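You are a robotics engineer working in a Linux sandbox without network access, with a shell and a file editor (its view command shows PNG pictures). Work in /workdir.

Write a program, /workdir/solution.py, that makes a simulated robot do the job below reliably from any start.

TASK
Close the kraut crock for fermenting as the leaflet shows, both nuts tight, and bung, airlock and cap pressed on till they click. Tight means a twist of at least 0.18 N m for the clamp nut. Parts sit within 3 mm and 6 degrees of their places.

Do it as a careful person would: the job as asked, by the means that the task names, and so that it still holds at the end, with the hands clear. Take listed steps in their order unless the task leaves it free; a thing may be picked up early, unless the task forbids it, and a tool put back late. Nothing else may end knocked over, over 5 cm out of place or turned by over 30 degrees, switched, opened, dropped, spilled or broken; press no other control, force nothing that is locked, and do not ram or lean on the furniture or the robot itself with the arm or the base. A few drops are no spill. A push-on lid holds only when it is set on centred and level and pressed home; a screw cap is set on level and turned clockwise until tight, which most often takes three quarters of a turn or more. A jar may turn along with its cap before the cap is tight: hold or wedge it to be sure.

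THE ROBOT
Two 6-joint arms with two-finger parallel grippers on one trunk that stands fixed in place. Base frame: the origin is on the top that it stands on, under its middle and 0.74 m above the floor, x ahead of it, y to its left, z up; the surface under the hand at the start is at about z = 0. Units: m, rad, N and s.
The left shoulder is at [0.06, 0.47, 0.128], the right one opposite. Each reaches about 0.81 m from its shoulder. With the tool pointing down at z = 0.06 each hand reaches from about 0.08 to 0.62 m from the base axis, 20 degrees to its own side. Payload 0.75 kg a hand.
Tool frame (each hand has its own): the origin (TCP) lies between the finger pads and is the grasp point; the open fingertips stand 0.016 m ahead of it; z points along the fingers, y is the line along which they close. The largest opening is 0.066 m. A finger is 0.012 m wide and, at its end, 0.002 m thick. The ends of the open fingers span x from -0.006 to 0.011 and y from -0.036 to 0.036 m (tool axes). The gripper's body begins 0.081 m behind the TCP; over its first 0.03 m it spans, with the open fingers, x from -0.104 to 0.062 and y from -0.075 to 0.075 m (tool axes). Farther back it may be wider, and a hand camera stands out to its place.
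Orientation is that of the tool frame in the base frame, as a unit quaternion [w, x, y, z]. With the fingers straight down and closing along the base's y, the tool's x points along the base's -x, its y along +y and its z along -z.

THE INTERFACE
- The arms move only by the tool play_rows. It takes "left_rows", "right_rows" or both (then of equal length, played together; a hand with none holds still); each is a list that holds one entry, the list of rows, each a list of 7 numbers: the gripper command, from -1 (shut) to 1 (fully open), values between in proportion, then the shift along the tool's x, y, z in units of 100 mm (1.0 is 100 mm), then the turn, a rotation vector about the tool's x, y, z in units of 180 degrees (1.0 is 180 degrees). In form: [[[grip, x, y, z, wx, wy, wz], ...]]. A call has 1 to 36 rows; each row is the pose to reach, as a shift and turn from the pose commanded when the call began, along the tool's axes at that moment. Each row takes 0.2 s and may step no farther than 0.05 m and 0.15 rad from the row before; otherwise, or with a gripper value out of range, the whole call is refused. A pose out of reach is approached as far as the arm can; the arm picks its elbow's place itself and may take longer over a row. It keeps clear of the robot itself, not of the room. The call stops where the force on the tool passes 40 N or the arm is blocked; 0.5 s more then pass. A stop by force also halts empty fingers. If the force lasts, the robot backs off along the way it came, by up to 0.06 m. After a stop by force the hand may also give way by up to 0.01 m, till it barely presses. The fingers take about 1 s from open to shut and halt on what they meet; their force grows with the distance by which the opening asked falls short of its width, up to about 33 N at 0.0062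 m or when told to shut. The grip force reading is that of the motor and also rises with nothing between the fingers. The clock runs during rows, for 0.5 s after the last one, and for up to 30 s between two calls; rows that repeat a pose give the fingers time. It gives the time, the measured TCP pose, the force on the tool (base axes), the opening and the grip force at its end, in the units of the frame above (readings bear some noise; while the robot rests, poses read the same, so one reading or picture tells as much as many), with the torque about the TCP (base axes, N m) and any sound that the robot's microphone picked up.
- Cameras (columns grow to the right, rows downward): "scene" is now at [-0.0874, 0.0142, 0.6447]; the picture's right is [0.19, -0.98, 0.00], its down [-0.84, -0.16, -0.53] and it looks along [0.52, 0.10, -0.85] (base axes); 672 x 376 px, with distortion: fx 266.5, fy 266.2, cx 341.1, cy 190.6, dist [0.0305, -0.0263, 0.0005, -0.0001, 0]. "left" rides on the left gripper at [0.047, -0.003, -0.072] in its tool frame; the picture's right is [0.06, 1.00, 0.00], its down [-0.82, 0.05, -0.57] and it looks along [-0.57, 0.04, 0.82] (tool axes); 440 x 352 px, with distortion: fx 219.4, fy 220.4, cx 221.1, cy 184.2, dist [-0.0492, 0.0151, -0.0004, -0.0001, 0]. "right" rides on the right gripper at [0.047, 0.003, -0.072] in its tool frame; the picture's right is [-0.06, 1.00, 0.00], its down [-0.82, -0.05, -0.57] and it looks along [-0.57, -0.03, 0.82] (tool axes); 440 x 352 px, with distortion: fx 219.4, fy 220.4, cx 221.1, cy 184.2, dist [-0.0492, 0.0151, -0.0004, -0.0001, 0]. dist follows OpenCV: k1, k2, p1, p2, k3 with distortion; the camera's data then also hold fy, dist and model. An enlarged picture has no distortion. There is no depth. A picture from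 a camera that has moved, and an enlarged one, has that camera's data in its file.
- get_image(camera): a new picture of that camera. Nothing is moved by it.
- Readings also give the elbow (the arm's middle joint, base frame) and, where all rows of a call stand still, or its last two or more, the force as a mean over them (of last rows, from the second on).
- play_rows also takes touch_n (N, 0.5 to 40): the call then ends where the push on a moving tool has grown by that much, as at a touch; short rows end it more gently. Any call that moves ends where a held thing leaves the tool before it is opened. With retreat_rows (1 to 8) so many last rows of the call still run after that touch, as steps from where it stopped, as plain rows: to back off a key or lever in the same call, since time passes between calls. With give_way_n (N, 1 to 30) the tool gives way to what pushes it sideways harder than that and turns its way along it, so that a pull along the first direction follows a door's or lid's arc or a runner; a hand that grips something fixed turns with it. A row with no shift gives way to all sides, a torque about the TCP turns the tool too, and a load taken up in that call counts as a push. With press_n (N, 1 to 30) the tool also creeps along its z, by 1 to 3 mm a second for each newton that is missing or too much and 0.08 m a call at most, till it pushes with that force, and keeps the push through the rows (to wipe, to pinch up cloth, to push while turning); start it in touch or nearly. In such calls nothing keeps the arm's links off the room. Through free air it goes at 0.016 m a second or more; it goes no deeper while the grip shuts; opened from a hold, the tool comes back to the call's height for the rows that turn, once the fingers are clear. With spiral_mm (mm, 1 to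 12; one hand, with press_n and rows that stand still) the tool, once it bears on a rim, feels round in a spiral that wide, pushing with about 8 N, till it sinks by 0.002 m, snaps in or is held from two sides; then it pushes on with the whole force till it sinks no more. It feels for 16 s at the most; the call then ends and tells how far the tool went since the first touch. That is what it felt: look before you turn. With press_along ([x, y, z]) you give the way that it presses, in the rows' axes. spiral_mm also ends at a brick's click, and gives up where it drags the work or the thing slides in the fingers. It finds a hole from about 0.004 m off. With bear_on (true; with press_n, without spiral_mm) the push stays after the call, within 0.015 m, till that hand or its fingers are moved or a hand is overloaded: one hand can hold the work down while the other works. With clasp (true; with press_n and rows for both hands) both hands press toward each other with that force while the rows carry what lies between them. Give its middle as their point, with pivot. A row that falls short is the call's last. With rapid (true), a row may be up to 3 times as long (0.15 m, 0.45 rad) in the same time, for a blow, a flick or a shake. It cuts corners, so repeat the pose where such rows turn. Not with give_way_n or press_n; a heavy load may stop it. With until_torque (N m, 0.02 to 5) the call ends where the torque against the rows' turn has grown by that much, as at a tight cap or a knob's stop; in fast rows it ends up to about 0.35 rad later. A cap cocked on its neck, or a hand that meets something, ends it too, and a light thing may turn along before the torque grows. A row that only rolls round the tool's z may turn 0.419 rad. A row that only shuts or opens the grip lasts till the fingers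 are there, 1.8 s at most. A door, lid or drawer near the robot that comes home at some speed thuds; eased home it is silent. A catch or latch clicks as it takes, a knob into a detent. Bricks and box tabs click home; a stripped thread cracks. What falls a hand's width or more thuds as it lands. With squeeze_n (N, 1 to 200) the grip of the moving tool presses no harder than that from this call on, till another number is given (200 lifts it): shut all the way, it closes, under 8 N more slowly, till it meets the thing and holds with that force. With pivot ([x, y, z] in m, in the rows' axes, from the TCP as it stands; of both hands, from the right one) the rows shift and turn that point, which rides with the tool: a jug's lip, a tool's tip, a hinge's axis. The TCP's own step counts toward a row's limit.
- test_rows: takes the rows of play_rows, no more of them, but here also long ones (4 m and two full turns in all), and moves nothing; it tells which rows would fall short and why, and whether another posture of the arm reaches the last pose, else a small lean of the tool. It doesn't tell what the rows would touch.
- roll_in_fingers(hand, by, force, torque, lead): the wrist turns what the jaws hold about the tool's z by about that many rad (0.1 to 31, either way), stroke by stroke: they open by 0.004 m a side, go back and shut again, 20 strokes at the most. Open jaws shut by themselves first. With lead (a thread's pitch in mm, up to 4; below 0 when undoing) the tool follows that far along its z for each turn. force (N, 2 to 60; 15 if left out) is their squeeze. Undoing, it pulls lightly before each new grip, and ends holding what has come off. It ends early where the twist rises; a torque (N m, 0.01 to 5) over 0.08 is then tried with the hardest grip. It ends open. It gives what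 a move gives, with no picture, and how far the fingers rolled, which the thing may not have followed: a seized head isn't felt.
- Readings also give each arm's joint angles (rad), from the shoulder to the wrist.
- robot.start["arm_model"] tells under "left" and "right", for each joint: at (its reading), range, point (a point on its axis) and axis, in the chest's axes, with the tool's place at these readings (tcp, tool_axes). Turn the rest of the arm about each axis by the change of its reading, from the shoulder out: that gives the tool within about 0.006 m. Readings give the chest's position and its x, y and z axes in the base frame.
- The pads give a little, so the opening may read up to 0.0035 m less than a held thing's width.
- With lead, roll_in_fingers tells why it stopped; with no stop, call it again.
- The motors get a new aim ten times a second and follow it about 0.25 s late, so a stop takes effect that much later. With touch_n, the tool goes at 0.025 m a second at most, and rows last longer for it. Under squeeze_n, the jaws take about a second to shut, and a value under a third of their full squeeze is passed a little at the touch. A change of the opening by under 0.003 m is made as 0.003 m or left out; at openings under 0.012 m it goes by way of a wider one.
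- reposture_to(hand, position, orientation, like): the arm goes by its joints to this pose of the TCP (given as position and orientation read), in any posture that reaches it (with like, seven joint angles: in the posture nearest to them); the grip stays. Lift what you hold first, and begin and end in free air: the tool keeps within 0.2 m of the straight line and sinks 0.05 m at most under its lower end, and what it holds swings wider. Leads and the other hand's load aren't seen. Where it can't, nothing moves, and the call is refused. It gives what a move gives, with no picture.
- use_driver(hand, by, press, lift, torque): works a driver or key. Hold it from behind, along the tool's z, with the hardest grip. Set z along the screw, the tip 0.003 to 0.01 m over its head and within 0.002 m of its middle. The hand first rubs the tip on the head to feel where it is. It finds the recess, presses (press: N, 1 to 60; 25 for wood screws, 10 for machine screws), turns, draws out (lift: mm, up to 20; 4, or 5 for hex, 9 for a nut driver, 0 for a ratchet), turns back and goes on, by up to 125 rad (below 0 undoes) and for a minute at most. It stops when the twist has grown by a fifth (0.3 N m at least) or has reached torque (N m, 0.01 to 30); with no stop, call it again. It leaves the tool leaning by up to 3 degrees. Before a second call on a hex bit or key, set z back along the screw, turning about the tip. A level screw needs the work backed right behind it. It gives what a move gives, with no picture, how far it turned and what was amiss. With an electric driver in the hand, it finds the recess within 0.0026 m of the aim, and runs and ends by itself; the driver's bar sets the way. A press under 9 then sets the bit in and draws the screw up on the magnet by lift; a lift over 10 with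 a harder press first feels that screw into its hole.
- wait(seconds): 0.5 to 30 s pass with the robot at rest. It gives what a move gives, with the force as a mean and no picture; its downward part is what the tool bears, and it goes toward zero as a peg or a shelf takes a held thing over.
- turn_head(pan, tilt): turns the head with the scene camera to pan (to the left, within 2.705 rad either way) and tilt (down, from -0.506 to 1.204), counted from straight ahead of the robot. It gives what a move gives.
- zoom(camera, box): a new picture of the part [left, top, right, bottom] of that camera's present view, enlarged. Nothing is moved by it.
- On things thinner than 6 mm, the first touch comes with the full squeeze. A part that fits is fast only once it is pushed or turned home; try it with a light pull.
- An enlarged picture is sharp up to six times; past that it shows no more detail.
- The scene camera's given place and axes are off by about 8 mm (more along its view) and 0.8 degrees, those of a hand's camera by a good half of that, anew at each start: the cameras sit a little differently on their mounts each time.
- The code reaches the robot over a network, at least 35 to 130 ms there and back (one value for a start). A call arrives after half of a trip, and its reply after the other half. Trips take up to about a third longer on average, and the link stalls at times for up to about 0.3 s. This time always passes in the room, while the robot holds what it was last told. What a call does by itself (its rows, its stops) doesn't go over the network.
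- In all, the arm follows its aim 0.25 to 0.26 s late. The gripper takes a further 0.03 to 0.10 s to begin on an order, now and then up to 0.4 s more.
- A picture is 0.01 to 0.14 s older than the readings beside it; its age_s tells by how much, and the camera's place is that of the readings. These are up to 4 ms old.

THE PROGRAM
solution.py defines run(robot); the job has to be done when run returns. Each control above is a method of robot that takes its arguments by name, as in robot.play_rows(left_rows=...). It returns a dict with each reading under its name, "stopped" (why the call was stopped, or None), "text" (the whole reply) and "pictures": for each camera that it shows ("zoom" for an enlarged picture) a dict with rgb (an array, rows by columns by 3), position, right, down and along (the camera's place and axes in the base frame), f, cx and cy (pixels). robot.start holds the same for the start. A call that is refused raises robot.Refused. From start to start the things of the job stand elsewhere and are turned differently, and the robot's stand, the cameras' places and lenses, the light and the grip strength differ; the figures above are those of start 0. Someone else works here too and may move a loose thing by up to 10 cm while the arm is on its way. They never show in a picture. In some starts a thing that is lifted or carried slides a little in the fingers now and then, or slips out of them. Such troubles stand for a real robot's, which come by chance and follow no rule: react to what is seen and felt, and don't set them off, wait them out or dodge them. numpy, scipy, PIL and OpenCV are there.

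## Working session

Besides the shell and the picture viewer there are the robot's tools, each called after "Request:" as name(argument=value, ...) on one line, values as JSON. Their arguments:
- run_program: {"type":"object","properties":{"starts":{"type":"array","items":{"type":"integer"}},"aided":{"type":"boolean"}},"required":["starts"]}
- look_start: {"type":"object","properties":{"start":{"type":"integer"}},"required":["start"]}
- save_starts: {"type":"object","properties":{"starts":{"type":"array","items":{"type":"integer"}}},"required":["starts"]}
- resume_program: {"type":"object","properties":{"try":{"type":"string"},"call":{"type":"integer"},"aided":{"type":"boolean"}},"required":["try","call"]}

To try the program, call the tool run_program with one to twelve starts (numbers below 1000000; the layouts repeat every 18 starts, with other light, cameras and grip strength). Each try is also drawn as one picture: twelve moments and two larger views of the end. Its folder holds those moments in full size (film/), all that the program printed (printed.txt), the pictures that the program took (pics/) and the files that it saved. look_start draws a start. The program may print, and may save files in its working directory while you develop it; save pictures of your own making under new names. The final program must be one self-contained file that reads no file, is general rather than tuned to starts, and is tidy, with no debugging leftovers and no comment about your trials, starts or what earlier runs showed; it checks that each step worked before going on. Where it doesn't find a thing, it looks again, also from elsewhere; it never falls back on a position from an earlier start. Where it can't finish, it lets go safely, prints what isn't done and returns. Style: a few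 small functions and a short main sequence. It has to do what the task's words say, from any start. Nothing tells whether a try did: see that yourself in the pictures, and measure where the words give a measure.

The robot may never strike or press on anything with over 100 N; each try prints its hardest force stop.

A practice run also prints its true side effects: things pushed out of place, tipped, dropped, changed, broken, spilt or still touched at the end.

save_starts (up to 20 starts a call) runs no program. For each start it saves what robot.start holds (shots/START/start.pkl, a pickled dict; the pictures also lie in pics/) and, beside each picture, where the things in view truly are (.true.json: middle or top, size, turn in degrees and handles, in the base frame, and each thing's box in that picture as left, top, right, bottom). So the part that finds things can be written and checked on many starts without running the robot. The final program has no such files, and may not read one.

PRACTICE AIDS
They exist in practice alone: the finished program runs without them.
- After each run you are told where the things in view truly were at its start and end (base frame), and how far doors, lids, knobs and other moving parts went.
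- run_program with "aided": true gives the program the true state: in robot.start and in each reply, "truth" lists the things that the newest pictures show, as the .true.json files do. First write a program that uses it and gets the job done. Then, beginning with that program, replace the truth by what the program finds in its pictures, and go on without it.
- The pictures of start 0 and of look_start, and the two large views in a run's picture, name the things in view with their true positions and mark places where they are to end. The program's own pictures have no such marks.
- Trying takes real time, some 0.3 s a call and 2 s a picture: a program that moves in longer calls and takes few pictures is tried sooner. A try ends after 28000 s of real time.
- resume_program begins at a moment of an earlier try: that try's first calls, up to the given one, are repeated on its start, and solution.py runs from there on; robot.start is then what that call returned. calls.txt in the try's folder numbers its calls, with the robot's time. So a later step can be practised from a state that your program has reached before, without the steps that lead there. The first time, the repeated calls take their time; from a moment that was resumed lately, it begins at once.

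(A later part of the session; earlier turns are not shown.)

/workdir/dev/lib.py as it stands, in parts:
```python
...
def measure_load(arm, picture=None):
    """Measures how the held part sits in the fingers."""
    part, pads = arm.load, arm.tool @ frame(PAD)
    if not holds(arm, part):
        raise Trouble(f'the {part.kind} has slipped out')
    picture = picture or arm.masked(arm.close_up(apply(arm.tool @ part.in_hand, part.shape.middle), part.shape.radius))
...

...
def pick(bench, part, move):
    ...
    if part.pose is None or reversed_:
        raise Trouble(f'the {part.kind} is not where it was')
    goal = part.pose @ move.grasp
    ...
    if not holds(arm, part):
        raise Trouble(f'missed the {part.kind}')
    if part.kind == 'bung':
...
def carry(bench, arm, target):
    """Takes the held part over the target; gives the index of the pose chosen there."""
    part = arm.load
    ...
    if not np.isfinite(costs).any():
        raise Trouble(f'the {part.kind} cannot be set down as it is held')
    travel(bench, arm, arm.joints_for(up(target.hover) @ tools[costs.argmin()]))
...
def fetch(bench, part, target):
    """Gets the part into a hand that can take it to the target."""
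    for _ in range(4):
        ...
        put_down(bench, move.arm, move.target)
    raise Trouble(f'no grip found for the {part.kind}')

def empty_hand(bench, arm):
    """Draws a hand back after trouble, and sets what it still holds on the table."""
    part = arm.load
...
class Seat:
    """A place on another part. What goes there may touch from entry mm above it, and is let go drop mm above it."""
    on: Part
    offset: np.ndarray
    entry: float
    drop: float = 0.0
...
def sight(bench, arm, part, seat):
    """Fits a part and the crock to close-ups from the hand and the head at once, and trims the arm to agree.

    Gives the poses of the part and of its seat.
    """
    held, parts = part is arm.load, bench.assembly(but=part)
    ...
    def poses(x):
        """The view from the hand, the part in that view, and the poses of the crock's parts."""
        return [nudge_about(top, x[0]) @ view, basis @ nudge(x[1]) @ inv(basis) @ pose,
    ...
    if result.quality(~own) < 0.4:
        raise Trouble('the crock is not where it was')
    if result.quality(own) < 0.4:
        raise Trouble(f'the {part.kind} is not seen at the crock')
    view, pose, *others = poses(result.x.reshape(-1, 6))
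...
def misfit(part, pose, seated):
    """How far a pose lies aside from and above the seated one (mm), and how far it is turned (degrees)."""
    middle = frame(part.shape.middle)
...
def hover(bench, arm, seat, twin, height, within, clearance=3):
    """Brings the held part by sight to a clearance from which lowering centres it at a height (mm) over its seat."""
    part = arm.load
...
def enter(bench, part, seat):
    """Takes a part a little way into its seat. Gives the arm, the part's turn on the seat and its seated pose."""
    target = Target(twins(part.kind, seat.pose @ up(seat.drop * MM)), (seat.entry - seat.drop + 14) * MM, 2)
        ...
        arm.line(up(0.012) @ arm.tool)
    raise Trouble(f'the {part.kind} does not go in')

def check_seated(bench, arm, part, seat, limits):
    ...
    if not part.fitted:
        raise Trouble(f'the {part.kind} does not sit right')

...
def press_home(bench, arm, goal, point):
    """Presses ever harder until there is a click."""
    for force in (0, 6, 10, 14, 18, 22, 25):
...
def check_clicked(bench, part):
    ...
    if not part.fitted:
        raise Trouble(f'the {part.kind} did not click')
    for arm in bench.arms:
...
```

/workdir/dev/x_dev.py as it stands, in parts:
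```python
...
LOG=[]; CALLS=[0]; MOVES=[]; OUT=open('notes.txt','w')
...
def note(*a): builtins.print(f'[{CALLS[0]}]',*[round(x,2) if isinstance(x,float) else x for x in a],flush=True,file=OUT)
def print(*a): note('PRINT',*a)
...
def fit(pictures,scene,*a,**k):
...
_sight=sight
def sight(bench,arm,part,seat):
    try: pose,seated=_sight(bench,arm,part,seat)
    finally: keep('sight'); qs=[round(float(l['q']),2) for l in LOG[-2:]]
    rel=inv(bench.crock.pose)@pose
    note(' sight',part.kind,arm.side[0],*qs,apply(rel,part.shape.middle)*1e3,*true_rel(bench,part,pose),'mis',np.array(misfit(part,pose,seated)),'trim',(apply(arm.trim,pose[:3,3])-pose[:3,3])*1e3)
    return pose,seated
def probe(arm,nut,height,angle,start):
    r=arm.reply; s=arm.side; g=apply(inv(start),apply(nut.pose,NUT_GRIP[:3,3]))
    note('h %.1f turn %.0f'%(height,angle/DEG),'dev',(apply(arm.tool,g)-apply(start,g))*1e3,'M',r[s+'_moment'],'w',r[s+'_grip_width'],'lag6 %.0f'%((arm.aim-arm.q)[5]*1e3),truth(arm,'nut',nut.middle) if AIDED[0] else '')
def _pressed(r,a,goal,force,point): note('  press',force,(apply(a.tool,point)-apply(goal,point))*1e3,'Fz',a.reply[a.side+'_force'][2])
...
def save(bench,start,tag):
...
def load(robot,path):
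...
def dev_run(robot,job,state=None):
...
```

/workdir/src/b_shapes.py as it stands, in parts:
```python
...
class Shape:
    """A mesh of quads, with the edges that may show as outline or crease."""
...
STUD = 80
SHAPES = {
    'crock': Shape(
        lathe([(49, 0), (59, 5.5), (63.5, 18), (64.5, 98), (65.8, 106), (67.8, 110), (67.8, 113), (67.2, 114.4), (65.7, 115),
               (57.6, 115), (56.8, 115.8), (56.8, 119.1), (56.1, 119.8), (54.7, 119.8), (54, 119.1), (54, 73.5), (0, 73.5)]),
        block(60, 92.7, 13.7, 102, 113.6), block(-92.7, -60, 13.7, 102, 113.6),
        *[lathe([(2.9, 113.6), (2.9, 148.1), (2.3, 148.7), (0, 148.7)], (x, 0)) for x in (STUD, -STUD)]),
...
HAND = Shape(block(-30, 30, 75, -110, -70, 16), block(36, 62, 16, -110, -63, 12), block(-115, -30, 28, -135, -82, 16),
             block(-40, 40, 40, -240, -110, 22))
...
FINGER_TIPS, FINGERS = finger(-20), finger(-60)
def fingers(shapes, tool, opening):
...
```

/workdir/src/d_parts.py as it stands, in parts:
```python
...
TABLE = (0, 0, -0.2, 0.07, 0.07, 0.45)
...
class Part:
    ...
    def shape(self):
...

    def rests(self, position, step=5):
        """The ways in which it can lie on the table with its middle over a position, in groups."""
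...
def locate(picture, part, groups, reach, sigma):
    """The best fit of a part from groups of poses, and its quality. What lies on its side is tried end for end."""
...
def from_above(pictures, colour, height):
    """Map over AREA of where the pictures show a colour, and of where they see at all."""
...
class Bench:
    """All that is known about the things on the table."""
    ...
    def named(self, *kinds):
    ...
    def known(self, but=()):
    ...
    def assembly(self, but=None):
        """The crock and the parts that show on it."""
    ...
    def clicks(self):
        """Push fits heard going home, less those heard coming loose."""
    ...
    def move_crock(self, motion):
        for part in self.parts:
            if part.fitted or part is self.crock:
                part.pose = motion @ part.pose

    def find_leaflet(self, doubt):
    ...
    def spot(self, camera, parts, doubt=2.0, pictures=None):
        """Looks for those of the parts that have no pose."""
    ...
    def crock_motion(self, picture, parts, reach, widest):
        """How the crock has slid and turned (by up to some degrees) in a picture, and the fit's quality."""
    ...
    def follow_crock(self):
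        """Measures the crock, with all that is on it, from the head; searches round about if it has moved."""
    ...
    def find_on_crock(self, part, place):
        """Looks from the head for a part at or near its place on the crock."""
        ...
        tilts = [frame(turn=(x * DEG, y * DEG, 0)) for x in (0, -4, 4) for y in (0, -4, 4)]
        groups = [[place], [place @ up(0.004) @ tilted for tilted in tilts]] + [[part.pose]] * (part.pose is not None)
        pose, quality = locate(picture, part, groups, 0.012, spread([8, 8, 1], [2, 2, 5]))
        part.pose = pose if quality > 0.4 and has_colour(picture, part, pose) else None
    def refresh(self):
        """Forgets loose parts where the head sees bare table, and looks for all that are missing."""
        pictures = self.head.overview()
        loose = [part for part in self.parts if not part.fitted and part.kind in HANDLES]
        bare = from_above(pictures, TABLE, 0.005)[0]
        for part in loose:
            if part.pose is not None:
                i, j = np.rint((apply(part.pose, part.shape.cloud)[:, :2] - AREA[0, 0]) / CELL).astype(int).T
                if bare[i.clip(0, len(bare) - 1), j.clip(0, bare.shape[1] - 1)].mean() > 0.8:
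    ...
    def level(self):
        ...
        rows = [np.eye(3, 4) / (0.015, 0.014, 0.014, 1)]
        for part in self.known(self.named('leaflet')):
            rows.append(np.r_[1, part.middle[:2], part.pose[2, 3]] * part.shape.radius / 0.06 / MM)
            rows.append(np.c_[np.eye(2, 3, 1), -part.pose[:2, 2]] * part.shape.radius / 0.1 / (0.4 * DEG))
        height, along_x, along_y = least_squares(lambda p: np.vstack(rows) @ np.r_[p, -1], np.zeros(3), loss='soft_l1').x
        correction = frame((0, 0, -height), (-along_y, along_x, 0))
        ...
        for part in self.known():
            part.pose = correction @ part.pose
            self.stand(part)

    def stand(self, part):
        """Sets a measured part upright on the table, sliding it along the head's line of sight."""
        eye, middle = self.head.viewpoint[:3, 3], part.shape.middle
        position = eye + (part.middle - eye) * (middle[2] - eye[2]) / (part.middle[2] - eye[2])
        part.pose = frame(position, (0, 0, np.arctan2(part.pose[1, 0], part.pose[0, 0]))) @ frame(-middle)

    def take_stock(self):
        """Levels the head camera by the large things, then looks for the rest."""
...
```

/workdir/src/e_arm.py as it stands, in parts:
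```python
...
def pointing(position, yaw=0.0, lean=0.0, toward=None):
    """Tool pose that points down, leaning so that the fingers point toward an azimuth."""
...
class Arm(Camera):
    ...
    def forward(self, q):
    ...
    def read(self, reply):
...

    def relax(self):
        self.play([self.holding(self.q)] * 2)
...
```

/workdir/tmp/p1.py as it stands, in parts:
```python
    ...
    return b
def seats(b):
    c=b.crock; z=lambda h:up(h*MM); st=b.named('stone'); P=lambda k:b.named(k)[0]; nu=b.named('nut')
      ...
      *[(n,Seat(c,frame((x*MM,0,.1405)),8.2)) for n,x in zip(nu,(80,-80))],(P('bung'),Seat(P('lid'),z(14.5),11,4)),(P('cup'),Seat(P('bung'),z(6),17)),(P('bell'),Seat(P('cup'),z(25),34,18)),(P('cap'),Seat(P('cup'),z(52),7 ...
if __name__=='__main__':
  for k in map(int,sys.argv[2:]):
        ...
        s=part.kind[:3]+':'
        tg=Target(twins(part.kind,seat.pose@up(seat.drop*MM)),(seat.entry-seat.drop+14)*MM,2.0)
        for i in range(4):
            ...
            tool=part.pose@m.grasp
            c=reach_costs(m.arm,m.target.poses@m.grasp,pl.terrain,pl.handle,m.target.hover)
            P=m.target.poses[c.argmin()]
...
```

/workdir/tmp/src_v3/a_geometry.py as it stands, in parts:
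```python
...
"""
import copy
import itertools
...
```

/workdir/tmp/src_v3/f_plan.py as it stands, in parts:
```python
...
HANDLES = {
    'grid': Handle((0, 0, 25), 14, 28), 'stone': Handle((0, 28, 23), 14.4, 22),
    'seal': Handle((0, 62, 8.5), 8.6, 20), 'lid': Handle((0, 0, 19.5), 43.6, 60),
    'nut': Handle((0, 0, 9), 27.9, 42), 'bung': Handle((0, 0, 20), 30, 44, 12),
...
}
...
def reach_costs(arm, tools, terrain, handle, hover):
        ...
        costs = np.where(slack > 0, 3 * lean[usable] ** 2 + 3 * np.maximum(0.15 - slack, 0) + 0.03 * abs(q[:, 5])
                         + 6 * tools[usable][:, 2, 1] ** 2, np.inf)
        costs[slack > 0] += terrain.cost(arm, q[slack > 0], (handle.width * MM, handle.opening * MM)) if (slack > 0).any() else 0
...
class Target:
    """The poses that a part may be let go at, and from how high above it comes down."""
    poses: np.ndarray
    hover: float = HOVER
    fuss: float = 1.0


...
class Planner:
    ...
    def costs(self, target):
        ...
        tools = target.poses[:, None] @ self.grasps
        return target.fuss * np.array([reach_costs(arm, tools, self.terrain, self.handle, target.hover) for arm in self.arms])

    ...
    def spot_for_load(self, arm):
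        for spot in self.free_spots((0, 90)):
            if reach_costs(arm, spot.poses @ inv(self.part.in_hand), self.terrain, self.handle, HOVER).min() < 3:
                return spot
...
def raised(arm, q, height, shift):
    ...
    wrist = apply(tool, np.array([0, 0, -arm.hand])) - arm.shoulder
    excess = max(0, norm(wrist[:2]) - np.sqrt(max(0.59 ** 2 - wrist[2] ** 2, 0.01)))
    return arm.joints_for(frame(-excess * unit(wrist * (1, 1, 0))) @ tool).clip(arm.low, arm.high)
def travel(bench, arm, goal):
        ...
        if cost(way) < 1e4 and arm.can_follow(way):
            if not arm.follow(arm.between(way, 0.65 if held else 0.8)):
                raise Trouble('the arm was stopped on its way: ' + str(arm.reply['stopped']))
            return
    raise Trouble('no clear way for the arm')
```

```bash
cd /workdir; python3 - <<'EOF'
import re
def sub(path, old, new, count=1):
    s=open(path).read()
    assert old in s, (path, old)
    open(path,'w').write(s.replace(old,new,count))
f='src/f_plan.py'
sub(f,"Handle((0, 28, 23), 14.4, 22)","Handle((0, 28, 23), 15.4, 23)")
sub(f,"Handle((0, 62, 8.5), 8.6, 20)","Handle((0, 62, 7), 8.6, 20)")
sub(f,"""                         + 6 * tools[usable][:, 2, 1] ** 2, np.inf)""","""                         + 6 * tools[usable][:, 2, 1] ** 2 + 8 * np.maximum(1.05 - q[:, 2], 0) ** 2, np.inf)""")
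sub(f,'''    """The poses that a part may be let go at, and from how high above it comes down."""
    poses: np.ndarray
    hover: float = HOVER
    fuss: float = 1.0
''','''    """The poses that a part may be let go at, from how high it comes down, and an eye that is to see it there."""
    poses: np.ndarray
    hover: float = HOVER
    eye: np.ndarray = None

    def costs(self, arm, tools, terrain, handle):
        costs = reach_costs(arm, tools, terrain, handle, self.hover)
        if self.eye is None:
            return costs
        hand = tools[..., :3, 3] - 0.11 * tools[..., :3, 2] - self.eye
        return 2 * costs + np.exp(-(norm(np.cross(hand, unit(self.poses[0, :3, 3] - self.eye))) / 0.06) ** 2)
''')
sub(f,"""        return target.fuss * np.array([reach_costs(arm, tools, self.terrain, self.handle, target.hover) for arm in self.arms])""","""        return np.array([target.costs(arm, tools, self.terrain, self.handle) for arm in self.arms])""")
sub(f,"""            if reach_costs(arm, spot.poses @ inv(self.part.in_hand), self.terrain, self.handle, HOVER).min() < 3:""","""            if spot.costs(arm, spot.poses @ inv(self.part.in_hand), self.terrain, self.handle).min() < 3:""")
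sub(f,"0.59 ** 2","0.575 ** 2")
sub(f,"""            if not arm.follow(arm.between(way, 0.65 if held else 0.8)):
                raise Trouble('the arm was stopped on its way: ' + str(arm.reply['stopped']))
            return
""","""            arm.follow(arm.between(way, 0.65 if held else 0.8))
            return
""")
d='src/d_parts.py'
sub(d,"""    def rests(self, position, step=5):""","""    def stand_at(self, middle):
        self.pose = frame(middle, (0, 0, np.arctan2(self.pose[1, 0], self.pose[0, 0]))) @ frame(-self.shape.middle)

    def rests(self, position, step=5):""")
sub(d,'''            part.pose = correction @ part.pose
            self.stand(part)

    def stand(self, part):
        """Sets a measured part upright on the table, sliding it along the head's line of sight."""
        eye, middle = self.head.viewpoint[:3, 3], part.shape.middle
        position = eye + (part.middle - eye) * (middle[2] - eye[2]) / (part.middle[2] - eye[2])
        part.pose = frame(position, (0, 0, np.arctan2(part.pose[1, 0], part.pose[0, 0]))) @ frame(-middle)
''','''            eye, middle = self.head.viewpoint[:3, 3], apply(correction, part.middle)
            part.stand_at(eye + (middle - eye) * (part.shape.middle[2] - eye[2]) / (middle[2] - eye[2]))
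''')
sub(d,"""        for part in self.parts:
            if part.fitted or part is self.crock:
                part.pose = motion @ part.pose
""","""        for part in self.known(self.named('leaflet')):
            if part.middle[2] > 0.06:
                part.pose = motion @ part.pose
""")
sub(d,"""        groups = [[place], [place @ up(0.004) @ tilted for tilted in tilts]] + [[part.pose]] * (part.pose is not None)
""","""        groups = [[place], [place @ up(0.004) @ tilted for tilted in tilts]]
""")
sub(d,"""        loose = [part for part in self.parts if not part.fitted and part.kind in HANDLES]
        bare = from_above(pictures, TABLE, 0.005)[0]
        for part in loose:
            if part.pose is not None:
""","""        loose = [part for part in self.parts if not part.fitted and part.kind in HANDLES]
        bare = from_above(pictures, TABLE, 0.005)[0]
        for part in loose:
            if part.pose is not None and part.middle[2] < 0.06:
""")
e='src/e_arm.py'
sub(e,'''    def relax(self):''','''    def come_down(self, goal, within, point=(0, 0, 0)):
        self.settle(self.swung(goal, 0.003), within, point)
        self.lower(apply(self.tool, np.array(point))[2] - apply(goal, np.array(point))[2])

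    def relax(self):''')
EOF
cat > src/g_handling.py <<'EOF'
# ---------------------------------------------------------------- picking up and putting down

def holds(arm, part):
    return 0.55 < arm.opening / MM / HANDLES[part.kind].width < 1.2


def measure_load(arm, picture=None):
    """Measures how the held part sits in the fingers."""
    part, pads = arm.load, arm.tool @ frame(PAD)
    if not holds(arm, part):
        raise Trouble(f'the {part.kind} has slipped out')
    picture = picture or arm.masked(arm.close_up(apply(arm.tool @ part.in_hand, part.shape.middle), part.shape.radius))
    for angles, reach, enough in (((0, -4, 4, -8, 8), 0.004, 0.45), ((0, *range(-78, 79, 12)), 0.012, 0.52)):
        poses = [pads @ spin('y', angle * DEG) @ frame(-PAD) @ part.in_hand for angle in angles]
        pose, quality = measure_one(picture, part.shape, poses, reach, spread([3, 0.5, 2], [1.5, 4, 3]), pads)
        if quality > enough:
            part.in_hand = inv(arm.tool) @ pose
            return


def park(bench, arms):
    for arm in arms:
        if abs(arm.q - parking(arm)).max() > 0.1:
            travel(bench, arm, parking(arm))
            arm.anchor(arm.aim)
        arm.trim = np.eye(4)


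def approach(bench, arm, pose, opening):
    """Takes one empty hand to a pose, with the other out of the way."""
    park(bench, [other for other in bench.arms if other is not arm])
    arm.open(opening * MM)
    travel(bench, arm, arm.joints_for(pose))


def confirm(bench, arm, part):
    """Measures a part from the hand above it."""
    picture = arm.masked(arm.close_up(part.middle, part.shape.radius + 0.015))
    picture.hide_behind(bench.bodies([part]), 2)
    slant = 0.5 if part.middle[2] < 0.06 else 3
    pose, quality = locate(picture, part, [[part.pose]], 0.012, spread([10, 10, 2], [slant, slant, 5]))
    if quality < 0.4:
        part.not_at, part.pose = part.middle, None
        raise Trouble(f'the {part.kind} is not where it was')
    reversed_, part.pose = pose[:3, 2] @ part.pose[:3, 2] < 0, pose
    if reversed_:
        raise Trouble(f'the {part.kind} lies the other way round')


def pick(bench, part, move):
    arm, handle = move.arm, HANDLES[part.kind]
    approach(bench, arm, up(HOVER) @ part.pose @ move.grasp, handle.opening)
    confirm(bench, arm, part)
    goal = up(-1.5 * MM * min(part.misses, 2)) @ part.pose @ move.grasp
    arm.line(up(0.025) @ goal)
    arm.line(up(0.005) @ goal)
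    arm.come_down(goal, 1.0)
    arm.close(handle.force)
    if not holds(arm, part):
        part.misses += 1
        raise Trouble(f'missed the {part.kind}')
    aside = apply(inv(arm.tool) @ goal, PAD)[1]
    part.in_hand, part.pose, arm.load = frame((0, -aside, 0)) @ inv(arm.tool) @ part.pose, None, part
    part.not_at, part.misses, part.fitted = None, 0, False
    if part.kind == 'bung':
        part.in_hand = max(twins(part.kind, part.in_hand), key=lambda pose: pose[1, 1])
        part.squashed = Shape(*[skin * (1, (arm.opening / MM + 0.5) / handle.width, 1) for skin in SHAPES['bung'].skins])
    arm.line(up(HOVER) @ arm.tool)
    measure_load(arm)


def carry(bench, arm, target):
    """Takes the held part over the target; gives the index of the pose chosen there."""
    part = arm.load
    tools = target.poses @ inv(part.in_hand)
    costs = target.costs(arm, tools, Terrain(bench.bodies()), HANDLES[part.kind])
    if not np.isfinite(costs).any():
        raise Trouble(f'the {part.kind} cannot be set down as it is held')
    travel(bench, arm, arm.joints_for(up(target.hover) @ tools[costs.argmin()]))
    return costs.argmin()


def let_go(arm):
    part, arm.load = arm.load, None
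    part.pose, part.squashed = arm.tool @ part.in_hand, None
    arm.open(HANDLES[part.kind].opening * MM)
    arm.line(up(HOVER) @ arm.tool)


def put_down(bench, arm, target):
    part = arm.load
    pose = target.poses[carry(bench, arm, target)]
    measure_load(arm)
    arm.line(up(0.008) @ pose @ inv(part.in_hand))
    arm.come_down(up(0.003) @ pose @ inv(part.in_hand), 1.5)
    arm.lower(0.006)
    let_go(arm)
    part.pose = pose


def fetch(bench, part, target):
    """Gets the part into a hand that can take it to the target."""
    for _ in range(4):
        move = Planner(bench, part).first_move(target)
        pick(bench, part, move)
        if move.target is target:
            return move.arm
        put_down(bench, move.arm, move.target)
    raise Trouble(f'no grip found for the {part.kind}')


def empty_hand(bench, arm):
    """Draws a hand back after trouble, and sets what it still holds on the table."""
    part = arm.load
    if part:
        arm.close(HANDLES[part.kind].force)
    if part and not holds(arm, part):
        arm.load = part.squashed = None
    if not arm.load and arm.grip == -1:
        arm.open(arm.opening + 0.008)
    if arm.tool[2, 3] < 0.24:
        arm.follow(np.linspace(arm.q, raised(arm, arm.q, arm.tool[2, 3] + 0.05, (0, 0)), 6))
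    if arm.load:
        put_down(bench, arm, Planner(bench, part).spot_for_load(arm))


def clear_hands(bench):
    for arm in bench.arms:
        if arm.load or arm.troubled:
            empty_hand(bench, arm)
        arm.troubled = False
    park(bench, bench.arms)


EOF
cat > src/h_fitting.py <<'EOF'
# ---------------------------------------------------------------- fitting parts

@dataclass
class Seat:
    """A place on another part. What goes there may touch from entry mm above it, and is let go drop mm above it.

    It sits right if its misfit is within the limits.
    """
    on: Part
    offset: np.ndarray
    entry: float
    drop: float = -1.5
    limits: tuple = (2.6, 2.5, 4.5)

    @property
    def pose(self):
        return self.on.pose @ self.offset


def drooping(picture, shape, pose, pads):
    """The pose, of those turned a little about the finger pads, that fits a picture best."""
    poses = [pads @ frame(turn=(x * DEG, y * DEG, 0)) @ inv(pads) @ pose
             for x in np.arange(-12, 13, 1.5) for y in (0, -3, 3, -6, 6)]
    return poses[search(picture, [[(shape, pose)] for pose in poses], 4)[0]]


def sight(bench, arm, part, seat):
    """Fits a part and the crock to close-ups from the hand and the head at once, and trims the arm to agree.

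    Gives the poses of the part and of its seat.
    """
    held, parts = part is arm.load, bench.assembly(but=part)
    middle = apply(arm.tool @ part.in_hand if held else part.pose, part.shape.middle)
    top = apply(bench.crock.pose, np.array([0, 0, 0.13]))
    near = arm.masked(arm.close_up(middle, max(part.shape.radius, 0.06)))
    far = bench.head.close_up((middle + top) / 2, 0.09)
    far.hide_behind(fingers(FINGERS, arm.tool, arm.opening) + [(HAND, arm.tool)], 8)

    def shift(picture, bodies):
        return measure(picture, [bodies], frame(top), 0.008, spread([8, 8, 0.1], [0.01, 0.01, 2]))[0][0] @ inv(bodies[0][1])

    if held:
        measure_load(arm, near.with_hidden([p.body for p in parts]))
    pose = arm.tool @ part.in_hand if held else part.pose
    bench.move_crock(bench.crock_motion(far.with_hidden([(part.shape, pose)]), parts, 0.008, 15)[0])
    pose = pose if held else part.pose
    if part.kind == 'lid':
        view = shift(near, [(part.shape, pose)]) @ inv(shift(far, [(part.shape, pose)]))
    else:
        view = shift(near.with_hidden([(part.shape, pose)]), [p.body for p in parts])
    if not held:
        pose = measure_one(near, part.shape, [view @ pose], 0.005, spread([3, 3, 1], 2))[0]
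    basis = arm.tool @ frame(PAD) if held else frame(middle)
    if held and part.kind == 'seal':
        pose = view @ drooping(far.with_hidden([p.body for p in parts]), part.shape, inv(view) @ pose, inv(view) @ basis)

    def poses(x):
        """The view from the hand, the part in that view, and the poses of the crock's parts."""
        return [nudge_about(top, x[0]) @ view, basis @ nudge(x[1]) @ inv(basis) @ pose,
                *[nudge_about(top, x[2]) @ nudge_about(p.middle, y) @ p.pose for p, y in zip(parts, x[3:])]]

    def scene(x):
        view, pose, *others = poses(x.reshape(-1, 6))
        bodies = [(p.shape, pose) for p, pose in zip([part] + parts, [inv(view) @ pose] + others)]
        return [[(shape, view @ pose) for shape, pose in bodies], bodies]

    play = {'crock': spread(0.005, 0.004), 'grid': spread([1, 1, 0.5], 0.4), 'stone': spread([1, 1, 0.5], [0.4, 0.4, 1])}
    sigma = [spread([2, 2, 0.7], [0.4, 0.4, 1]), spread([2, 0.5, 1], [2, 3, 3]) if held else spread(3, 3),
             spread([2, 2, 0.01], [0.01, 0.01, 1]), *[play.get(p.kind, spread(0.5, 0.4)) for p in parts]]
    result = fit([near, far], scene, np.ravel(sigma), (5, 3, 2, 2))
    own = np.arange(len(result.matched)) % (len(parts) + 1) == 0
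    if result.quality(~own) < 0.4:
        raise Trouble('the crock is not where it was')
    if result.quality(own) < (0.1 if held else 0.25):
        raise Trouble(f'the {part.kind} is not seen at the crock')
    view, pose, *others = poses(result.x.reshape(-1, 6))
    if held:
        part.in_hand = inv(arm.tool) @ pose
    arm.trim = inv(view) @ arm.trim
    bench.move_crock(others[0] @ inv(bench.crock.pose))
    return inv(view) @ pose, others[parts.index(seat.on)] @ seat.offset


def misfit(part, pose, seated):
    """How far a pose lies aside from and above the seated one (mm), and how far it is turned (degrees)."""
    middle = frame(part.shape.middle)
    errors = twist(inv(twins(part.kind, seated) @ middle) @ pose @ middle) / spread(1, 1)
    error = errors[norm(errors[:, 3:]).argmin()]
    return norm(error[:2]), error[2], norm(error[3:] if part.kind in ('stone', 'lid') else error[3:5])


def sits(bench, arm, part, seat, limits):
    """Looks at a part that has been let go, and tells whether its misfit is within limits."""
    part.pose, part.fitted = seat.pose, False
    try:
        part.pose, seated = sight(bench, arm, part, seat)
    except Trouble:
        part.pose = None
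        raise
    part.fitted = all(np.less(misfit(part, part.pose, seated), limits))
    if part.fitted:
        part.stand_at(np.r_[part.middle[:2], apply(seated, part.shape.middle)[2]])
    return part.fitted


def sits_already(bench, part, seat):
    """If the part lies about its seat, looks at it from above."""
    if misfit(part, part.pose, seat.pose)[0] > 6:
        return False
    move = Planner(bench, part).first_move(Target(twins(part.kind, seat.pose)))
    approach(bench, move.arm, up(HOVER) @ part.pose @ move.grasp, HANDLES[part.kind].opening)
    return sits(bench, move.arm, part, seat, seat.limits)


def hover(bench, arm, seat, twin, height, within, clearance=3):
    """Brings the held part by sight to a clearance from which lowering centres it at a height (mm) over its seat."""
    part = arm.load
    for _ in range(3):
        pose, seated = sight(bench, arm, part, seat)
        goal = arm.swung(up(height * MM) @ seated @ twin @ inv(part.in_hand), clearance * MM)
        aside = norm((goal @ part.in_hand - pose)[:2, 3])
        arm.settle(goal, within, part.in_hand[:3, 3])
        if aside < 4 * within * MM:
            break
    return seated @ twin


def height_over(arm, seated):
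    return (inv(seated) @ arm.tool @ arm.load.in_hand)[2, 3]


def enter(bench, part, seat):
    """Takes a part a little way into its seat. Gives the arm, the part's turn on the seat and its seated pose."""
    drop = max(seat.drop, 0)
    target = Target(twins(part.kind, seat.pose @ up(drop * MM)), (seat.entry - drop + 14) * MM, bench.head.viewpoint[:3, 3])
    arm = fetch(bench, part, target)
    twin = twins(part.kind, np.eye(4))[carry(bench, arm, target)]
    depth = max(drop, seat.entry - 6)
    for _ in range(4):
        hover(bench, arm, seat, twin, seat.entry + 5, 2.5)
        seated = hover(bench, arm, seat, twin, seat.entry, 0.4)
        arm.lower(height_over(arm, seated) - depth * MM)
        pose, seated = sight(bench, arm, part, seat)
        aside, above, turned = misfit(part, pose, seated)
        if above < max((depth + seat.entry) / 2, depth + 1.5) and aside < 2.5 and turned < 5:
            return arm, twin, seated @ twin
        arm.line(up(0.012) @ arm.tool)
    raise Trouble(f'the {part.kind} does not go in')


def set_in(bench, part, seat):
    """Sets a part on its seat, unless it sits there. The cup, which would topple, is pushed home before it is let go."""
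    if sits_already(bench, part, seat):
        return
    arm, twin, seated = enter(bench, part, seat)
    if part.kind == 'cup':
        press_home(bench, arm, seated @ inv(part.in_hand), part.in_hand[:3, 3])
    else:
        let_down(bench, arm, seat, twin, seated)
    let_go(arm)
    if not sits(bench, arm, part, seat, seat.limits):
        raise Trouble(f'the {part.kind} does not sit right')


def let_down(bench, arm, seat, twin, seated):
    """Lowers the held part the rest of the way. The lid's holes run on the studs; other parts are lined up anew."""
    part, drop = arm.load, max(seat.drop, 0)
    if height_over(arm, seated) > (drop + 8) * MM:
        loose = part.kind != 'lid'
        arm.line(up((drop + 11 * loose) * MM) @ seated @ inv(part.in_hand), step=0.004, free=loose)
        if loose:
            seated = hover(bench, arm, seat, twin, drop + 1, 0.5, 8)
    arm.lower(height_over(arm, seated) - seat.drop * MM)


def press_home(bench, arm, goal, point):
    """Presses ever harder until there is a click."""
    with contextlib.suppress(Trouble):
        for force in (0, 6, 10, 14, 18, 22, 25):
            arm.press(goal, force, point)
            if force >= 14 and bench.clicks() > 0:
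                break
    arm.relax()


def press_top(bench, part, seat, opening):
    """Presses on a part's top with the fingertips, opened by some mm."""
    leans = np.arange(-40, 41, 5) * DEG
    tips = np.c_[3.2 - 5 * np.tanh(np.sin(leans) / 0.05), leans * 0, leans * 0 + 16] * MM
    tools = up(2 * part.shape.middle[2]) @ ROUND[:, None] @ spin('y', np.pi - leans) @ frame(-tips)
    target, terrain = Target(seat.pose[None], 0.02, bench.head.viewpoint[:3, 3]), Terrain(bench.bodies([part]))
    costs = np.array([target.costs(arm, seat.pose @ tools, terrain, Handle((), opening, opening)) for arm in bench.arms])
    if not np.isfinite(costs).any():
        raise Trouble(f'no room to press on the {part.kind}')
    side, turn, lean = np.unravel_index(costs.argmin(), costs.shape)
    arm, tool, tip = bench.arms[side], tools[turn, lean], tips[lean]
    approach(bench, arm, up(0.03) @ seat.pose @ tool, HANDLES[part.kind].opening)
    if sits(bench, arm, part, seat, seat.limits):
        arm.open(opening * MM)
        arm.line(up(0.016) @ seat.pose @ tool)
        arm.settle(up(0.012) @ seat.pose @ tool, 0.8, tip)
        press_home(bench, arm, seat.pose @ tool, tip)
        arm.line(up(0.035) @ seat.pose @ tool)
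        arm.open(HANDLES[part.kind].opening * MM)
    if not sits(bench, arm, part, seat, HOME if bench.clicks() > 0 else seat.limits):
        raise Trouble(f'the {part.kind} does not sit right')


HOME = (2.6, 2.5, 5)


def press_on(bench, part, seat, opening):
    """Sets a part on its seat and presses it on till it clicks."""
    set_in(bench, part, seat)
    for _ in range(3):
        if bench.clicks() < 1:
            press_top(bench, part, seat, opening)
    part.fitted = bench.clicks() > 0
    if not part.fitted:
        raise Trouble(f'the {part.kind} did not click')
    for arm in bench.arms:
        arm.clicks = 0


EOF
cat > src/i_nuts.py <<'EOF'
# ---------------------------------------------------------------- the nuts

TIGHT, SNUG, WRIST_DRAG = 0.19, 0.16, 0.05
NUT_SEATED = 134.7
NUT_GRIP = up(0.0105)


def plan_stroke(bench, nut):
    """The arm and the tool poses, in the nut's frame, of the best clockwise stroke round it."""
    terrain, leans = Terrain(bench.bodies([nut])), np.arange(-45, 46, 5) * DEG
    pads = PAD * np.where(leans[:, None] == 0, (0, 1, 1), 1)
    tools = ROUND[::-1, None] @ NUT_GRIP @ spin('y', np.pi - leans) @ frame(-pads)
    costs = np.array([reach_costs(arm, nut.pose @ tools, terrain, HANDLES['nut'], 0.02) for arm in bench.arms])
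    windows = (np.arange(36)[:, None] + np.arange(32)) % 36
    lengths = (costs - 3 * leans ** 2 < 1.2)[:, windows].cumprod(2).sum(2)
    if lengths.max() < 3:
        raise Trouble('no room to turn the nut')
    arm, first, lean = np.unravel_index(((lengths - 1) * np.exp(-abs(leans) / 0.35)).argmax(), lengths.shape)
    return bench.arms[arm], tools[windows[first, :lengths[arm, first, lean]], lean]


def upright(tool):
    return tilt(tool) > np.pi - 0.06


def sweep(arm, axis, angle, rise=0.0, **options):
    """Turns the hand about an upright axis; an upright hand only rolls. Gives the torque that the wrist then feels."""
    shares = np.linspace(0, 1, int(abs(angle) / 0.17) + 2)
    path = arm.joints_for(axis @ up(shares * rise) @ spin('z', shares * angle) @ inv(axis) @ arm.tool)
    if upright(arm.tool):
        path = arm.q + np.outer(shares, -angle * np.eye(6)[5])
    done = arm.follow(arm.between([*path, path[-1], path[-1]], 1.1), free=False, **options)
    return -arm.forward(arm.q)[:3, 2] @ arm.reply[arm.side + '_moment'] if done else np.inf


def find_nut(bench, arm, nut, seat):
    """Measures how high the nut stands on its stud (mm)."""
    pose, seated = sight(bench, arm, nut, seat)
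    aside, above, turned = misfit(nut, pose, seated)
    if aside > 2.5 or turned > 10:
        if nut.pose[2, 3] > seated[2, 3] - 1.5 * MM:
            nut.pose, nut.fitted = pose, False
        raise Trouble('the nut is not seen on its stud')
    nut.pose = seated @ up(above * MM)
    return nut.pose[2, 3] / MM


def turn_nut(arm, nut, stroke, slowly):
    """Grips the nut, turns it, and lets go. Gives the angle turned and the torque felt."""
    handle, span, start = HANDLES['nut'], (len(stroke) - 1) * 10 * DEG, nut.pose @ stroke[0]
    arm.come_down(start, 1.0, (inv(stroke[0]) @ NUT_GRIP)[:3, 3])
    arm.close(200)
    if not holds(arm, nut):
        raise Trouble('missed the nut')
    if slowly:
        torque = np.mean([sweep(arm, nut.pose, -5 * DEG) for _ in range(3)])
    else:
        torque = sweep(arm, nut.pose, -span, -span / 2 / np.pi * MM, until_torque=TIGHT)
    turn = inv(nut.pose) @ arm.tool @ inv(start) @ nut.pose
    angle = (0.3 - np.arctan2(turn[1, 0], turn[0, 0])) % (2 * np.pi) - 0.3
    probe(arm, nut, torque, angle, start)
    arm.relax()
    arm.open(handle.opening * MM)
    arm.line(up(0.004 if upright(start) else 0.01) @ arm.tool)
    sweep(arm, nut.pose, angle)
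    return angle, torque


def screw(bench, nut, seat, turns=None):
    """Sets a nut on its stud if need be, and turns it clockwise by some turns, or else until it is tight.

    Once snug it is twisted slowly; it is tight when it has held out against four such twists.
    """
    if not nut.fitted:
        set_in(bench, nut, seat)
    nut.pose = seat.pose @ up(nut.pose[2, 3] - seat.pose[2, 3])
    arm, stroke = plan_stroke(bench, nut)
    note('stroke', arm.side, len(stroke), 180 - tilt(stroke[0]) / DEG)
    approach(bench, arm, up(0.02) @ nut.pose @ stroke[0], HANDLES['nut'].opening)
    turned, torque, held_out = 0, 0, 0
    while turned < (turns or 12) * 2 * np.pi and held_out < 4:
        height, slowly = find_nut(bench, arm, nut, seat), torque > SNUG
        angle, torque = turn_nut(arm, nut, stroke, slowly)
        turned += max(angle, 0.2)
        held_out += slowly and torque > WRIST_DRAG - TIGHT * stroke[0, 2, 2]
    arm.line(up(0.02) @ arm.tool)
    if not turns and (held_out < 4 or height > NUT_SEATED + 2.5):
        raise Trouble('the nut does not get tight')


EOF
cat > src/z_main.py <<'EOF'
# ---------------------------------------------------------------- the job

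# Tool positions (y toward the arm's side) with yaw, lean and the lean's azimuth, from the arm's own azimuth.
LOOKOUTS = [((0.28, 0.28, 0.25), 0.0, 0.1, 0.0), ((0.22, 0.12, 0.25), -1.0, 0.15, -0.8),
            ((0.38, 0.12, 0.25), 1.1, 0.3, 0.3), ((0.47, 0.03, 0.27), 0.0, 0.65, 0.0),
            ((0.30, 0.10, 0.24), 2.4, 0.45, 1.2), ((0.36, 0.16, 0.22), -2.3, 0.45, -1.3)]
FAR_LOOKOUTS = [((0.48, 0.30, 0.22), 1.2, 0.1, 0.0), ((0.45, 0.16, 0.25), 0.0, 0.3, 0.0)]
TRIES = 8


def lookouts(arm, places=LOOKOUTS):
    for position, yaw, lean, toward in places:
        position = np.multiply(position, (1, arm.sign, 1))
        azimuth = np.arctan2(*(position - arm.shoulder)[1::-1])
        yield arm.joints_for(pointing(position, azimuth - arm.sign * yaw, lean, azimuth - arm.sign * toward))


def parking(arm):
    return arm.inverse(pointing(arm.shoulder + (0.24, 0, 0.12)))


def get_ready(robot):
    """Finds the things from the head, and calibrates both arms against them."""
    arms = [Arm(robot, side) for side in ('left', 'right')]
    for arm in arms:
        arm.play([parking(arm)])
        arm.anchor(arm.aim)
        arm.calibrate_mount()
    bench = Bench(Head(robot), arms)
    bench.take_stock()
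    for arm in arms:
        for q in lookouts(arm):
            arm.play([q, q])
            arm.calibrate_joints(arm.overview()[0], [part.body for part in bench.known(bench.named('leaflet'))])
            if len(arm.sightings) > 2:
                bench.spot(arm, bench.parts)
        arm.play([parking(arm)])
    return bench


def look_about(bench, part):
    """Searches the table for a part with the hands' cameras."""
    for arm in bench.arms:
        for q in lookouts(arm, LOOKOUTS + FAR_LOOKOUTS):
            if part.pose is None:
                with contextlib.suppress(Trouble):
                    travel(bench, arm, q)
                bench.spot(arm, [part])
        park(bench, [arm])
    if part.pose is None:
        part.not_at = None
        raise Trouble(f'the {part.kind} is not to be found')


def survey(bench, part, seat):
    """With the hands empty and out of the way, looks the table over, and searches for the part if need be."""
    clear_hands(bench)
    bench.follow_crock()
    bench.refresh()
    if part.pose is None:
        bench.find_on_crock(part, seat.pose)
    if part.pose is None:
        look_about(bench, part)


def attempt(bench, step, *details):
    """Carries a step out, starting afresh after trouble."""
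    for _ in range(TRIES):
        try:
            return step(bench, *details)
        except (Trouble, bench.head.robot.Refused) as trouble:
            print(f'trying again: {trouble}')
            for arm in bench.arms:
                arm.troubled = abs(arm.q - parking(arm)).max() > 0.1
    raise Trouble('too many tries')


def fit_part(bench, how, part, seat, *details):
    survey(bench, part, seat)
    how(bench, part, seat, *details)


def leaflet_steps(bench):
    """The steps in the leaflet's order: name, how it is done, part, seat and further details."""
    crock, grid, stone, other_stone, seal, lid, nut, other_nut, bung, cup, bell, cap = bench.named(
        'crock', 'grid', 'stone', 'seal', 'lid', 'nut', 'bung', 'cup', 'bell', 'cap')
    half, other_half = (Seat(crock, up(0.0784) @ spin('z', turn), 42, limits=(2.7, 2.5, 5)) for turn in (0, np.pi))
    stud, other_stud = (Seat(crock, frame((x * MM, 0, 0.1405)), 8.2, 0, (2, 2, 8)) for x in (STUD, -STUD))
    proud = (2.6, 7, 8)
    return [('set the grid in', set_in, grid, Seat(crock, up(0.0746), 45.5)),
            ('set the first stone in', set_in, stone, half),
            ('set the second stone in', set_in, other_stone, other_half),
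            ('check the first stone', set_in, stone, half),
            ('check the second stone', set_in, other_stone, other_half),
            ('lay the seal on', set_in, seal, Seat(crock, up(0.115), 5, 2.8, (2.2, 1.6, 1.6))),
            ('set the lid on', set_in, lid, Seat(crock, up(0.1233), 25.4, -0.5, (2.4, 1.5, 2))),
            ('run the first nut down', screw, nut, stud, 4),
            ('tighten the second nut', screw, other_nut, other_stud),
            ('tighten the first nut', screw, nut, stud),
            ('press the bung in', press_on, bung, Seat(lid, up(0.0145), 11, 4, proud), 16),
            ('press the airlock in', press_on, cup, Seat(bung, up(0.006), 17, 0, proud), 28.5),
            ('set the bell in', set_in, bell, Seat(cup, up(0.025), 34, 18, (2.8, 2.5, 6))),
            ('press the cap on', press_on, cap, Seat(cup, up(0.052), 7, 4, proud), 0)]


def run(robot):
    try:
        bench = get_ready(robot)
    except (Trouble, robot.Refused) as trouble:
        print(f'nothing is done: {trouble}')
        return
    steps = leaflet_steps(bench)
    with contextlib.suppress(Trouble):
        while steps:
            attempt(bench, fit_part, *steps[0][1:])
            steps.pop(0)
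    with contextlib.suppress(Trouble):
        attempt(bench, clear_hands)
    print('not done: ' + ', '.join(step[0] for step in steps) if steps else 'the crock is closed')
EOF
sed -i 's/^import copy$/import contextlib\nimport copy/' src/a_geometry.py
cat > dev/x_t.py <<'EOF'
TAGS='grid stone1 stone2 chk1 chk2 seal lid run1 tight2 tight1 bung cup bell cap'.split()
def job(bench,save):
    for tag,step in list(zip(TAGS,leaflet_steps(bench)))[TAGS.index(FROM):TAGS.index(TO)+1]:
        attempt(bench,fit_part,*step[1:]); save(tag)
    attempt(bench,clear_hands)
FROM,TO='grid','cap'
def run(robot): dev_run(robot,job)
EOF
python3 - <<'EOF'
def sub(path, old, new, count=1):
    s=open(path).read()
    assert old in s, (path, old)
    open(path,'w').write(s.replace(old,new,count))
f='/workdir/dev/x_dev.py'
sub(f,"""qs=[round(float(l['q']),2) for l in LOG[-2:]]""","""qs=[round(float(l['q']),2) for l in LOG[-2:]]; r=LAST[0][2]; n=len(r.matched)//2; qs+=['own %.2f/%.2f'%(r.quality([0]),r.quality([n]))]""")
sub(f,"""    try: pose,seated=_sight(bench,arm,part,seat)
""","""    try: pose,seated=_sight(bench,arm,part,seat)
    except Trouble: r=LAST[0][2]; note(' sight failed',part.kind,(r.matched).round(),(r.expected).round()); raise
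""")
sub(f,"""def probe(arm,nut,height,angle,start):""","""def probe(arm,nut,torque,angle,start):""")
sub(f,"""note('h %.1f turn %.0f'%(height,angle/DEG),""","""note('h %.1f turn %.0f T %.2f'%(nut.pose[2,3]*1e3,angle/DEG,torque),""")
f='/workdir/tmp/p1.py'
s=open(f).read()
a=s.index('def seats'); b=s.index("if __name__")
s=s[:a]+"def seats(b): return [(s[2],s[3]) for s in leaflet_steps(b) if not s[0].startswith(('check','tighten the first'))]\n"+s[b:]
s=s.replace("tg=Target(twins(part.kind,seat.pose@up(seat.drop*MM)),(seat.entry-seat.drop+14)*MM,2.0)","dr=max(seat.drop,0); tg=Target(twins(part.kind,seat.pose@up(dr*MM)),(seat.entry-dr+14)*MM,np.array([-.087,.014,.645]))")
s=s.replace("c=reach_costs(m.arm,m.target.poses@m.grasp,pl.terrain,pl.handle,m.target.hover)","c=m.target.costs(m.arm,m.target.poses@m.grasp,pl.terrain,pl.handle)")
open(f,'w').write(s)
EOF
python3 build.py dev/x_dev.py dev/x_t.py; nproc; for k in "0 1 2" "3 4 5" "6 7 8" "9 10 11" "12 13 14" "15 16 17"; do OMP_NUM_THREADS=1 python3 tmp/p1.py 1 $k & done 2>&1 | sort -n; wait
```

```text
2
0 65s gri: l0>0(0.2)|sto: l10>10(0.5)|sto: l0>0(0.9)|sea: l0>0(0.6)|lid: r0>0(2.8) l20>20(1.2)|nut: l20>20(1.7) [l 310/0]|nut: l0>0(0.8) [l 310/0]|bun: r0>0(2.7) l10>10(1.2)|cup: r28>20(9.6) r50>40(5.5)|bel: l20>20(1.3)|cap: r0>0(3.2) l10>10(1.7)
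1 64s gri: l10>10(1.3)|sto: l0>0(2.0)|sto: l20>20(2.6)|sea: l0>0(0.8)|lid: r30>30(5.2) l10>10(0.8)|nut: l10>10(1.0) [l 310/0]|nut: l30>30(2.8) [l 90/30]|bun: l10>10(1.1)|cup: r5>5(7.4) l50>40(5.4)|bel: r0>0(3.2) l20>20(1.7)|cap: l30>30(3.6)
2 15s gri: l20>20(2.4)|sto: l10>10(0.5)|sto: l10>10(0.9)|sea: l0>0(0.6)|lid: r30>30(2.6)|nut: l20>20(1.6) [r 130/5]|nut: l0>0(0.2) [l 310/0]|bun: r30>30(2.7)|cup: r11>5(7.5) r50>40(5.4)|bel: l20>20(2.1)|cap: r30>30(3.5)
3 57s gri: l0>0(1.1)|sto: l30>30(4.5) l10>10(0.9)|sto: l0>0(0.8)|sea: l0>0(0.8)|lid: r10>10(2.5) l10>10(0.4)|nut: r30>30(8.0) [r 110/20]|nut: l0>0(0.2) [l 310/0]|bun: r0>0(2.2) l10>10(0.6)|cup: l15>15(7.8) l50>40(5.4)|bel: r0>0(3.1) l20>20(1.5)|cap: r0>0(3.5) l20>20(1.9)
4 37s gri: l0>0(0.2)|sto: l0>0(0.8)|sto: l20>20(4.3) l0>0(1.1)|sea: l0>0(0.6)|lid: r20>20(1.7)|nut: l20>20(1.8) [l 310/0]|nut: r20>20(2.9) [l 80/15]|bun: r20>20(2.2)|cup: r45>45(6.3)|bel: r20>20(3.0) l10>10(0.7)|cap: r10>10(3.0) l10>10(1.3)
5 29s gri: l0>0(3.6) r20>20(2.1)|sto: l0>0(6.6) r20>20(5.0)|sto: l20>20(5.3)|sea: l0>0(2.9) r0>0(1.4)|lid: r20>20(1.7)|nut: r10>10(0.9) [r 310/0]|nut: l40>40(4.7) [l 70/40]|bun: r20>20(2.1)|cup: r0>0(7.0) r50>40(5.4)|bel: r30>30(3.3)|cap: r30>30(3.3)
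6 42s gri: l10>10(1.8)|sto: l10>10(1.2)|sto: l20>20(2.7)|sea: l0>0(0.8)|lid: r10>10(2.9) l20>20(1.2)|nut: l10>10(0.5) [l 310/0]|nut: l30>30(2.8) [l 90/35]|bun: l20>20(1.3)|cup: r5>5(7.1) l50>40(5.4)|bel: r0>0(4.1) l20>20(2.6)|cap: r0>0(3.7) l20>20(2.2)
7 40s gri: l0>0(0.1)|sto: l0>0(0.7)|sto: l10>10(0.6)|sea: l0>0(0.6)|lid: r0>0(2.9) l20>20(1.4)|nut: l0>0(0.6) [l 310/0]|nut: l0>0(0.3) [l 310/0]|bun: r0>0(1.9) l0>0(0.2)|cup: l51>40(6.0)|bel: r0>0(1.7) l0>0(0.2)|cap: r10>10(2.5) l0>0(0.7)
8 41s gri: r10>10(1.4)|sto: l0>0(2.6) r10>10(1.0)|sto: l0>0(2.6) r0>0(1.0)|sea: l0>0(2.4) r0>0(0.9)|lid: r10>10(0.4)|nut: r0>0(0.2) [r 310/0]|nut: r20>20(1.5) [l 90/20]|bun: r10>10(0.5)|cup: r25>15(8.9) l50>40(5.5)|bel: r20>20(1.4)|cap: r10>10(1.9)
9 58s gri: l0>0(0.4)|sto: l10>10(0.8)|sto: l10>10(0.6)|sea: l0>0(0.6)|lid: r10>10(2.2) l0>0(0.2)|nut: l20>20(1.4) [r 100/15]|nut: l0>0(0.5) [l 310/0]|bun: r40>40(5.5)|cup: r10>10(7.7) r50>40(5.5)|bel: r0>0(2.1) l10>10(0.5)|cap: r10>10(2.7) l10>10(1.0)
10 46s gri: l10>10(1.6)|sto: l10>10(0.6)|sto: l10>10(0.6)|sea: l0>0(0.6)|lid: r0>0(1.9) l0>0(0.3)|nut: r0>0(1.8) l0>0(0.2) [l 310/0]|nut: l10>10(1.3) [l 110/15]|bun: l20>20(1.7)|cup: r18>15(8.2) l50>40(5.4)|bel: r10>10(2.2) l10>10(0.5)|cap: r0>0(2.3) l0>0(0.8)
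11 30s gri: l30>30(4.0) l0>0(0.1)|sto: l10>10(0.6)|sto: l10>10(0.6)|sea: l0>0(0.6)|lid: r10>10(2.7) l10>10(0.8)|nut: r20>20(1.9) [l 100/15]|nut: l0>0(0.2) [l 310/0]|bun: l20>20(1.8)|cup: r40>50(6.1)|bel: r0>0(2.2) l10>10(0.5)|cap: r20>20(3.7) l10>10(1.2)
12 60s gri: l20>20(2.4)|sto: l10>10(0.5)|sto: l0>0(0.8)|sea: l0>0(0.6)|lid: r20>20(3.1) l0>0(0.2)|nut: l20>20(1.9) [l 110/15]|nut: l0>0(0.2) [l 310/0]|bun: r0>0(2.1) l10>10(0.5)|cup: r0>0(7.8) l45>45(6.1)|bel: l10>10(0.6)|cap: r0>0(2.6) l10>10(1.1)
13 41s gri: l10>10(1.3)|sto: l10>10(1.4)|sto: l0>0(1.2)|sea: l0>0(0.9)|lid: r10>10(2.2) l10>10(0.5)|nut: r30>30(3.0) [r 120/15]|nut hidden|bung hidden|cup: r5>5(7.3) l50>40(5.4)|bel: r0>0(3.2) l20>20(1.5)|cap: r0>0(3.5) l20>20(1.9)
14 33s gri: l20>20(2.6)|sto: l10>10(2.2)|sto: l0>0(3.1) r0>0(1.1)|sea: l0>0(2.2)|lid: r10>10(0.4)|nut: r20>20(2.6) [r 80/25]|nut: r30>30(3.4) [r 310/0]|bun: r20>20(1.6)|cup: r20>20(8.2) l50>40(5.4)|bel: r40>40(5.4)|cap: r20>20(1.9)
15 24s gri: l20>20(2.3)|sto: l0>0(4.2) r10>10(2.4)|sto: l10>10(2.4)|sea: l0>0(1.0)|lid: r10>10(1.2)|nut: r0>0(0.3) [r 310/0]|nut: r10>10(2.3) l10>10(0.5) [l 310/0]|bun: r20>20(1.7)|cup: r46>45(6.4)|bel: r20>20(1.9)|cap: r20>20(1.9)
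16 33s gri: l40>40(5.2) r0>0(0.3)|sto: l10>10(2.5) r0>0(0.7)|sto: l0>0(2.7) r0>0(1.1)|sea: l0>0(2.4) r0>0(0.9)|lid: r0>0(0.1)|nut: l0>0(1.9) r0>0(0.3) [r 310/0]|nut: r20>20(1.5) [r 100/15]|bun: r0>0(0.5)|cup: l48>45(7.0)|bel: r30>30(3.5)|cap: r10>10(1.2)
17 26s gri: l0>0(0.9)|sto: l10>10(0.6)|sto: l0>0(1.0)|sea: l0>0(0.6)|lid: r20>20(1.3)|nut: r10>10(0.7) [r 310/0]|nut: r10>10(2.9) l10>10(1.1) [l 310/0]|bun: r20>20(1.3)|cup: r48>45(7.0)|bel: r20>20(2.2)|cap: r20>20(2.0)
```

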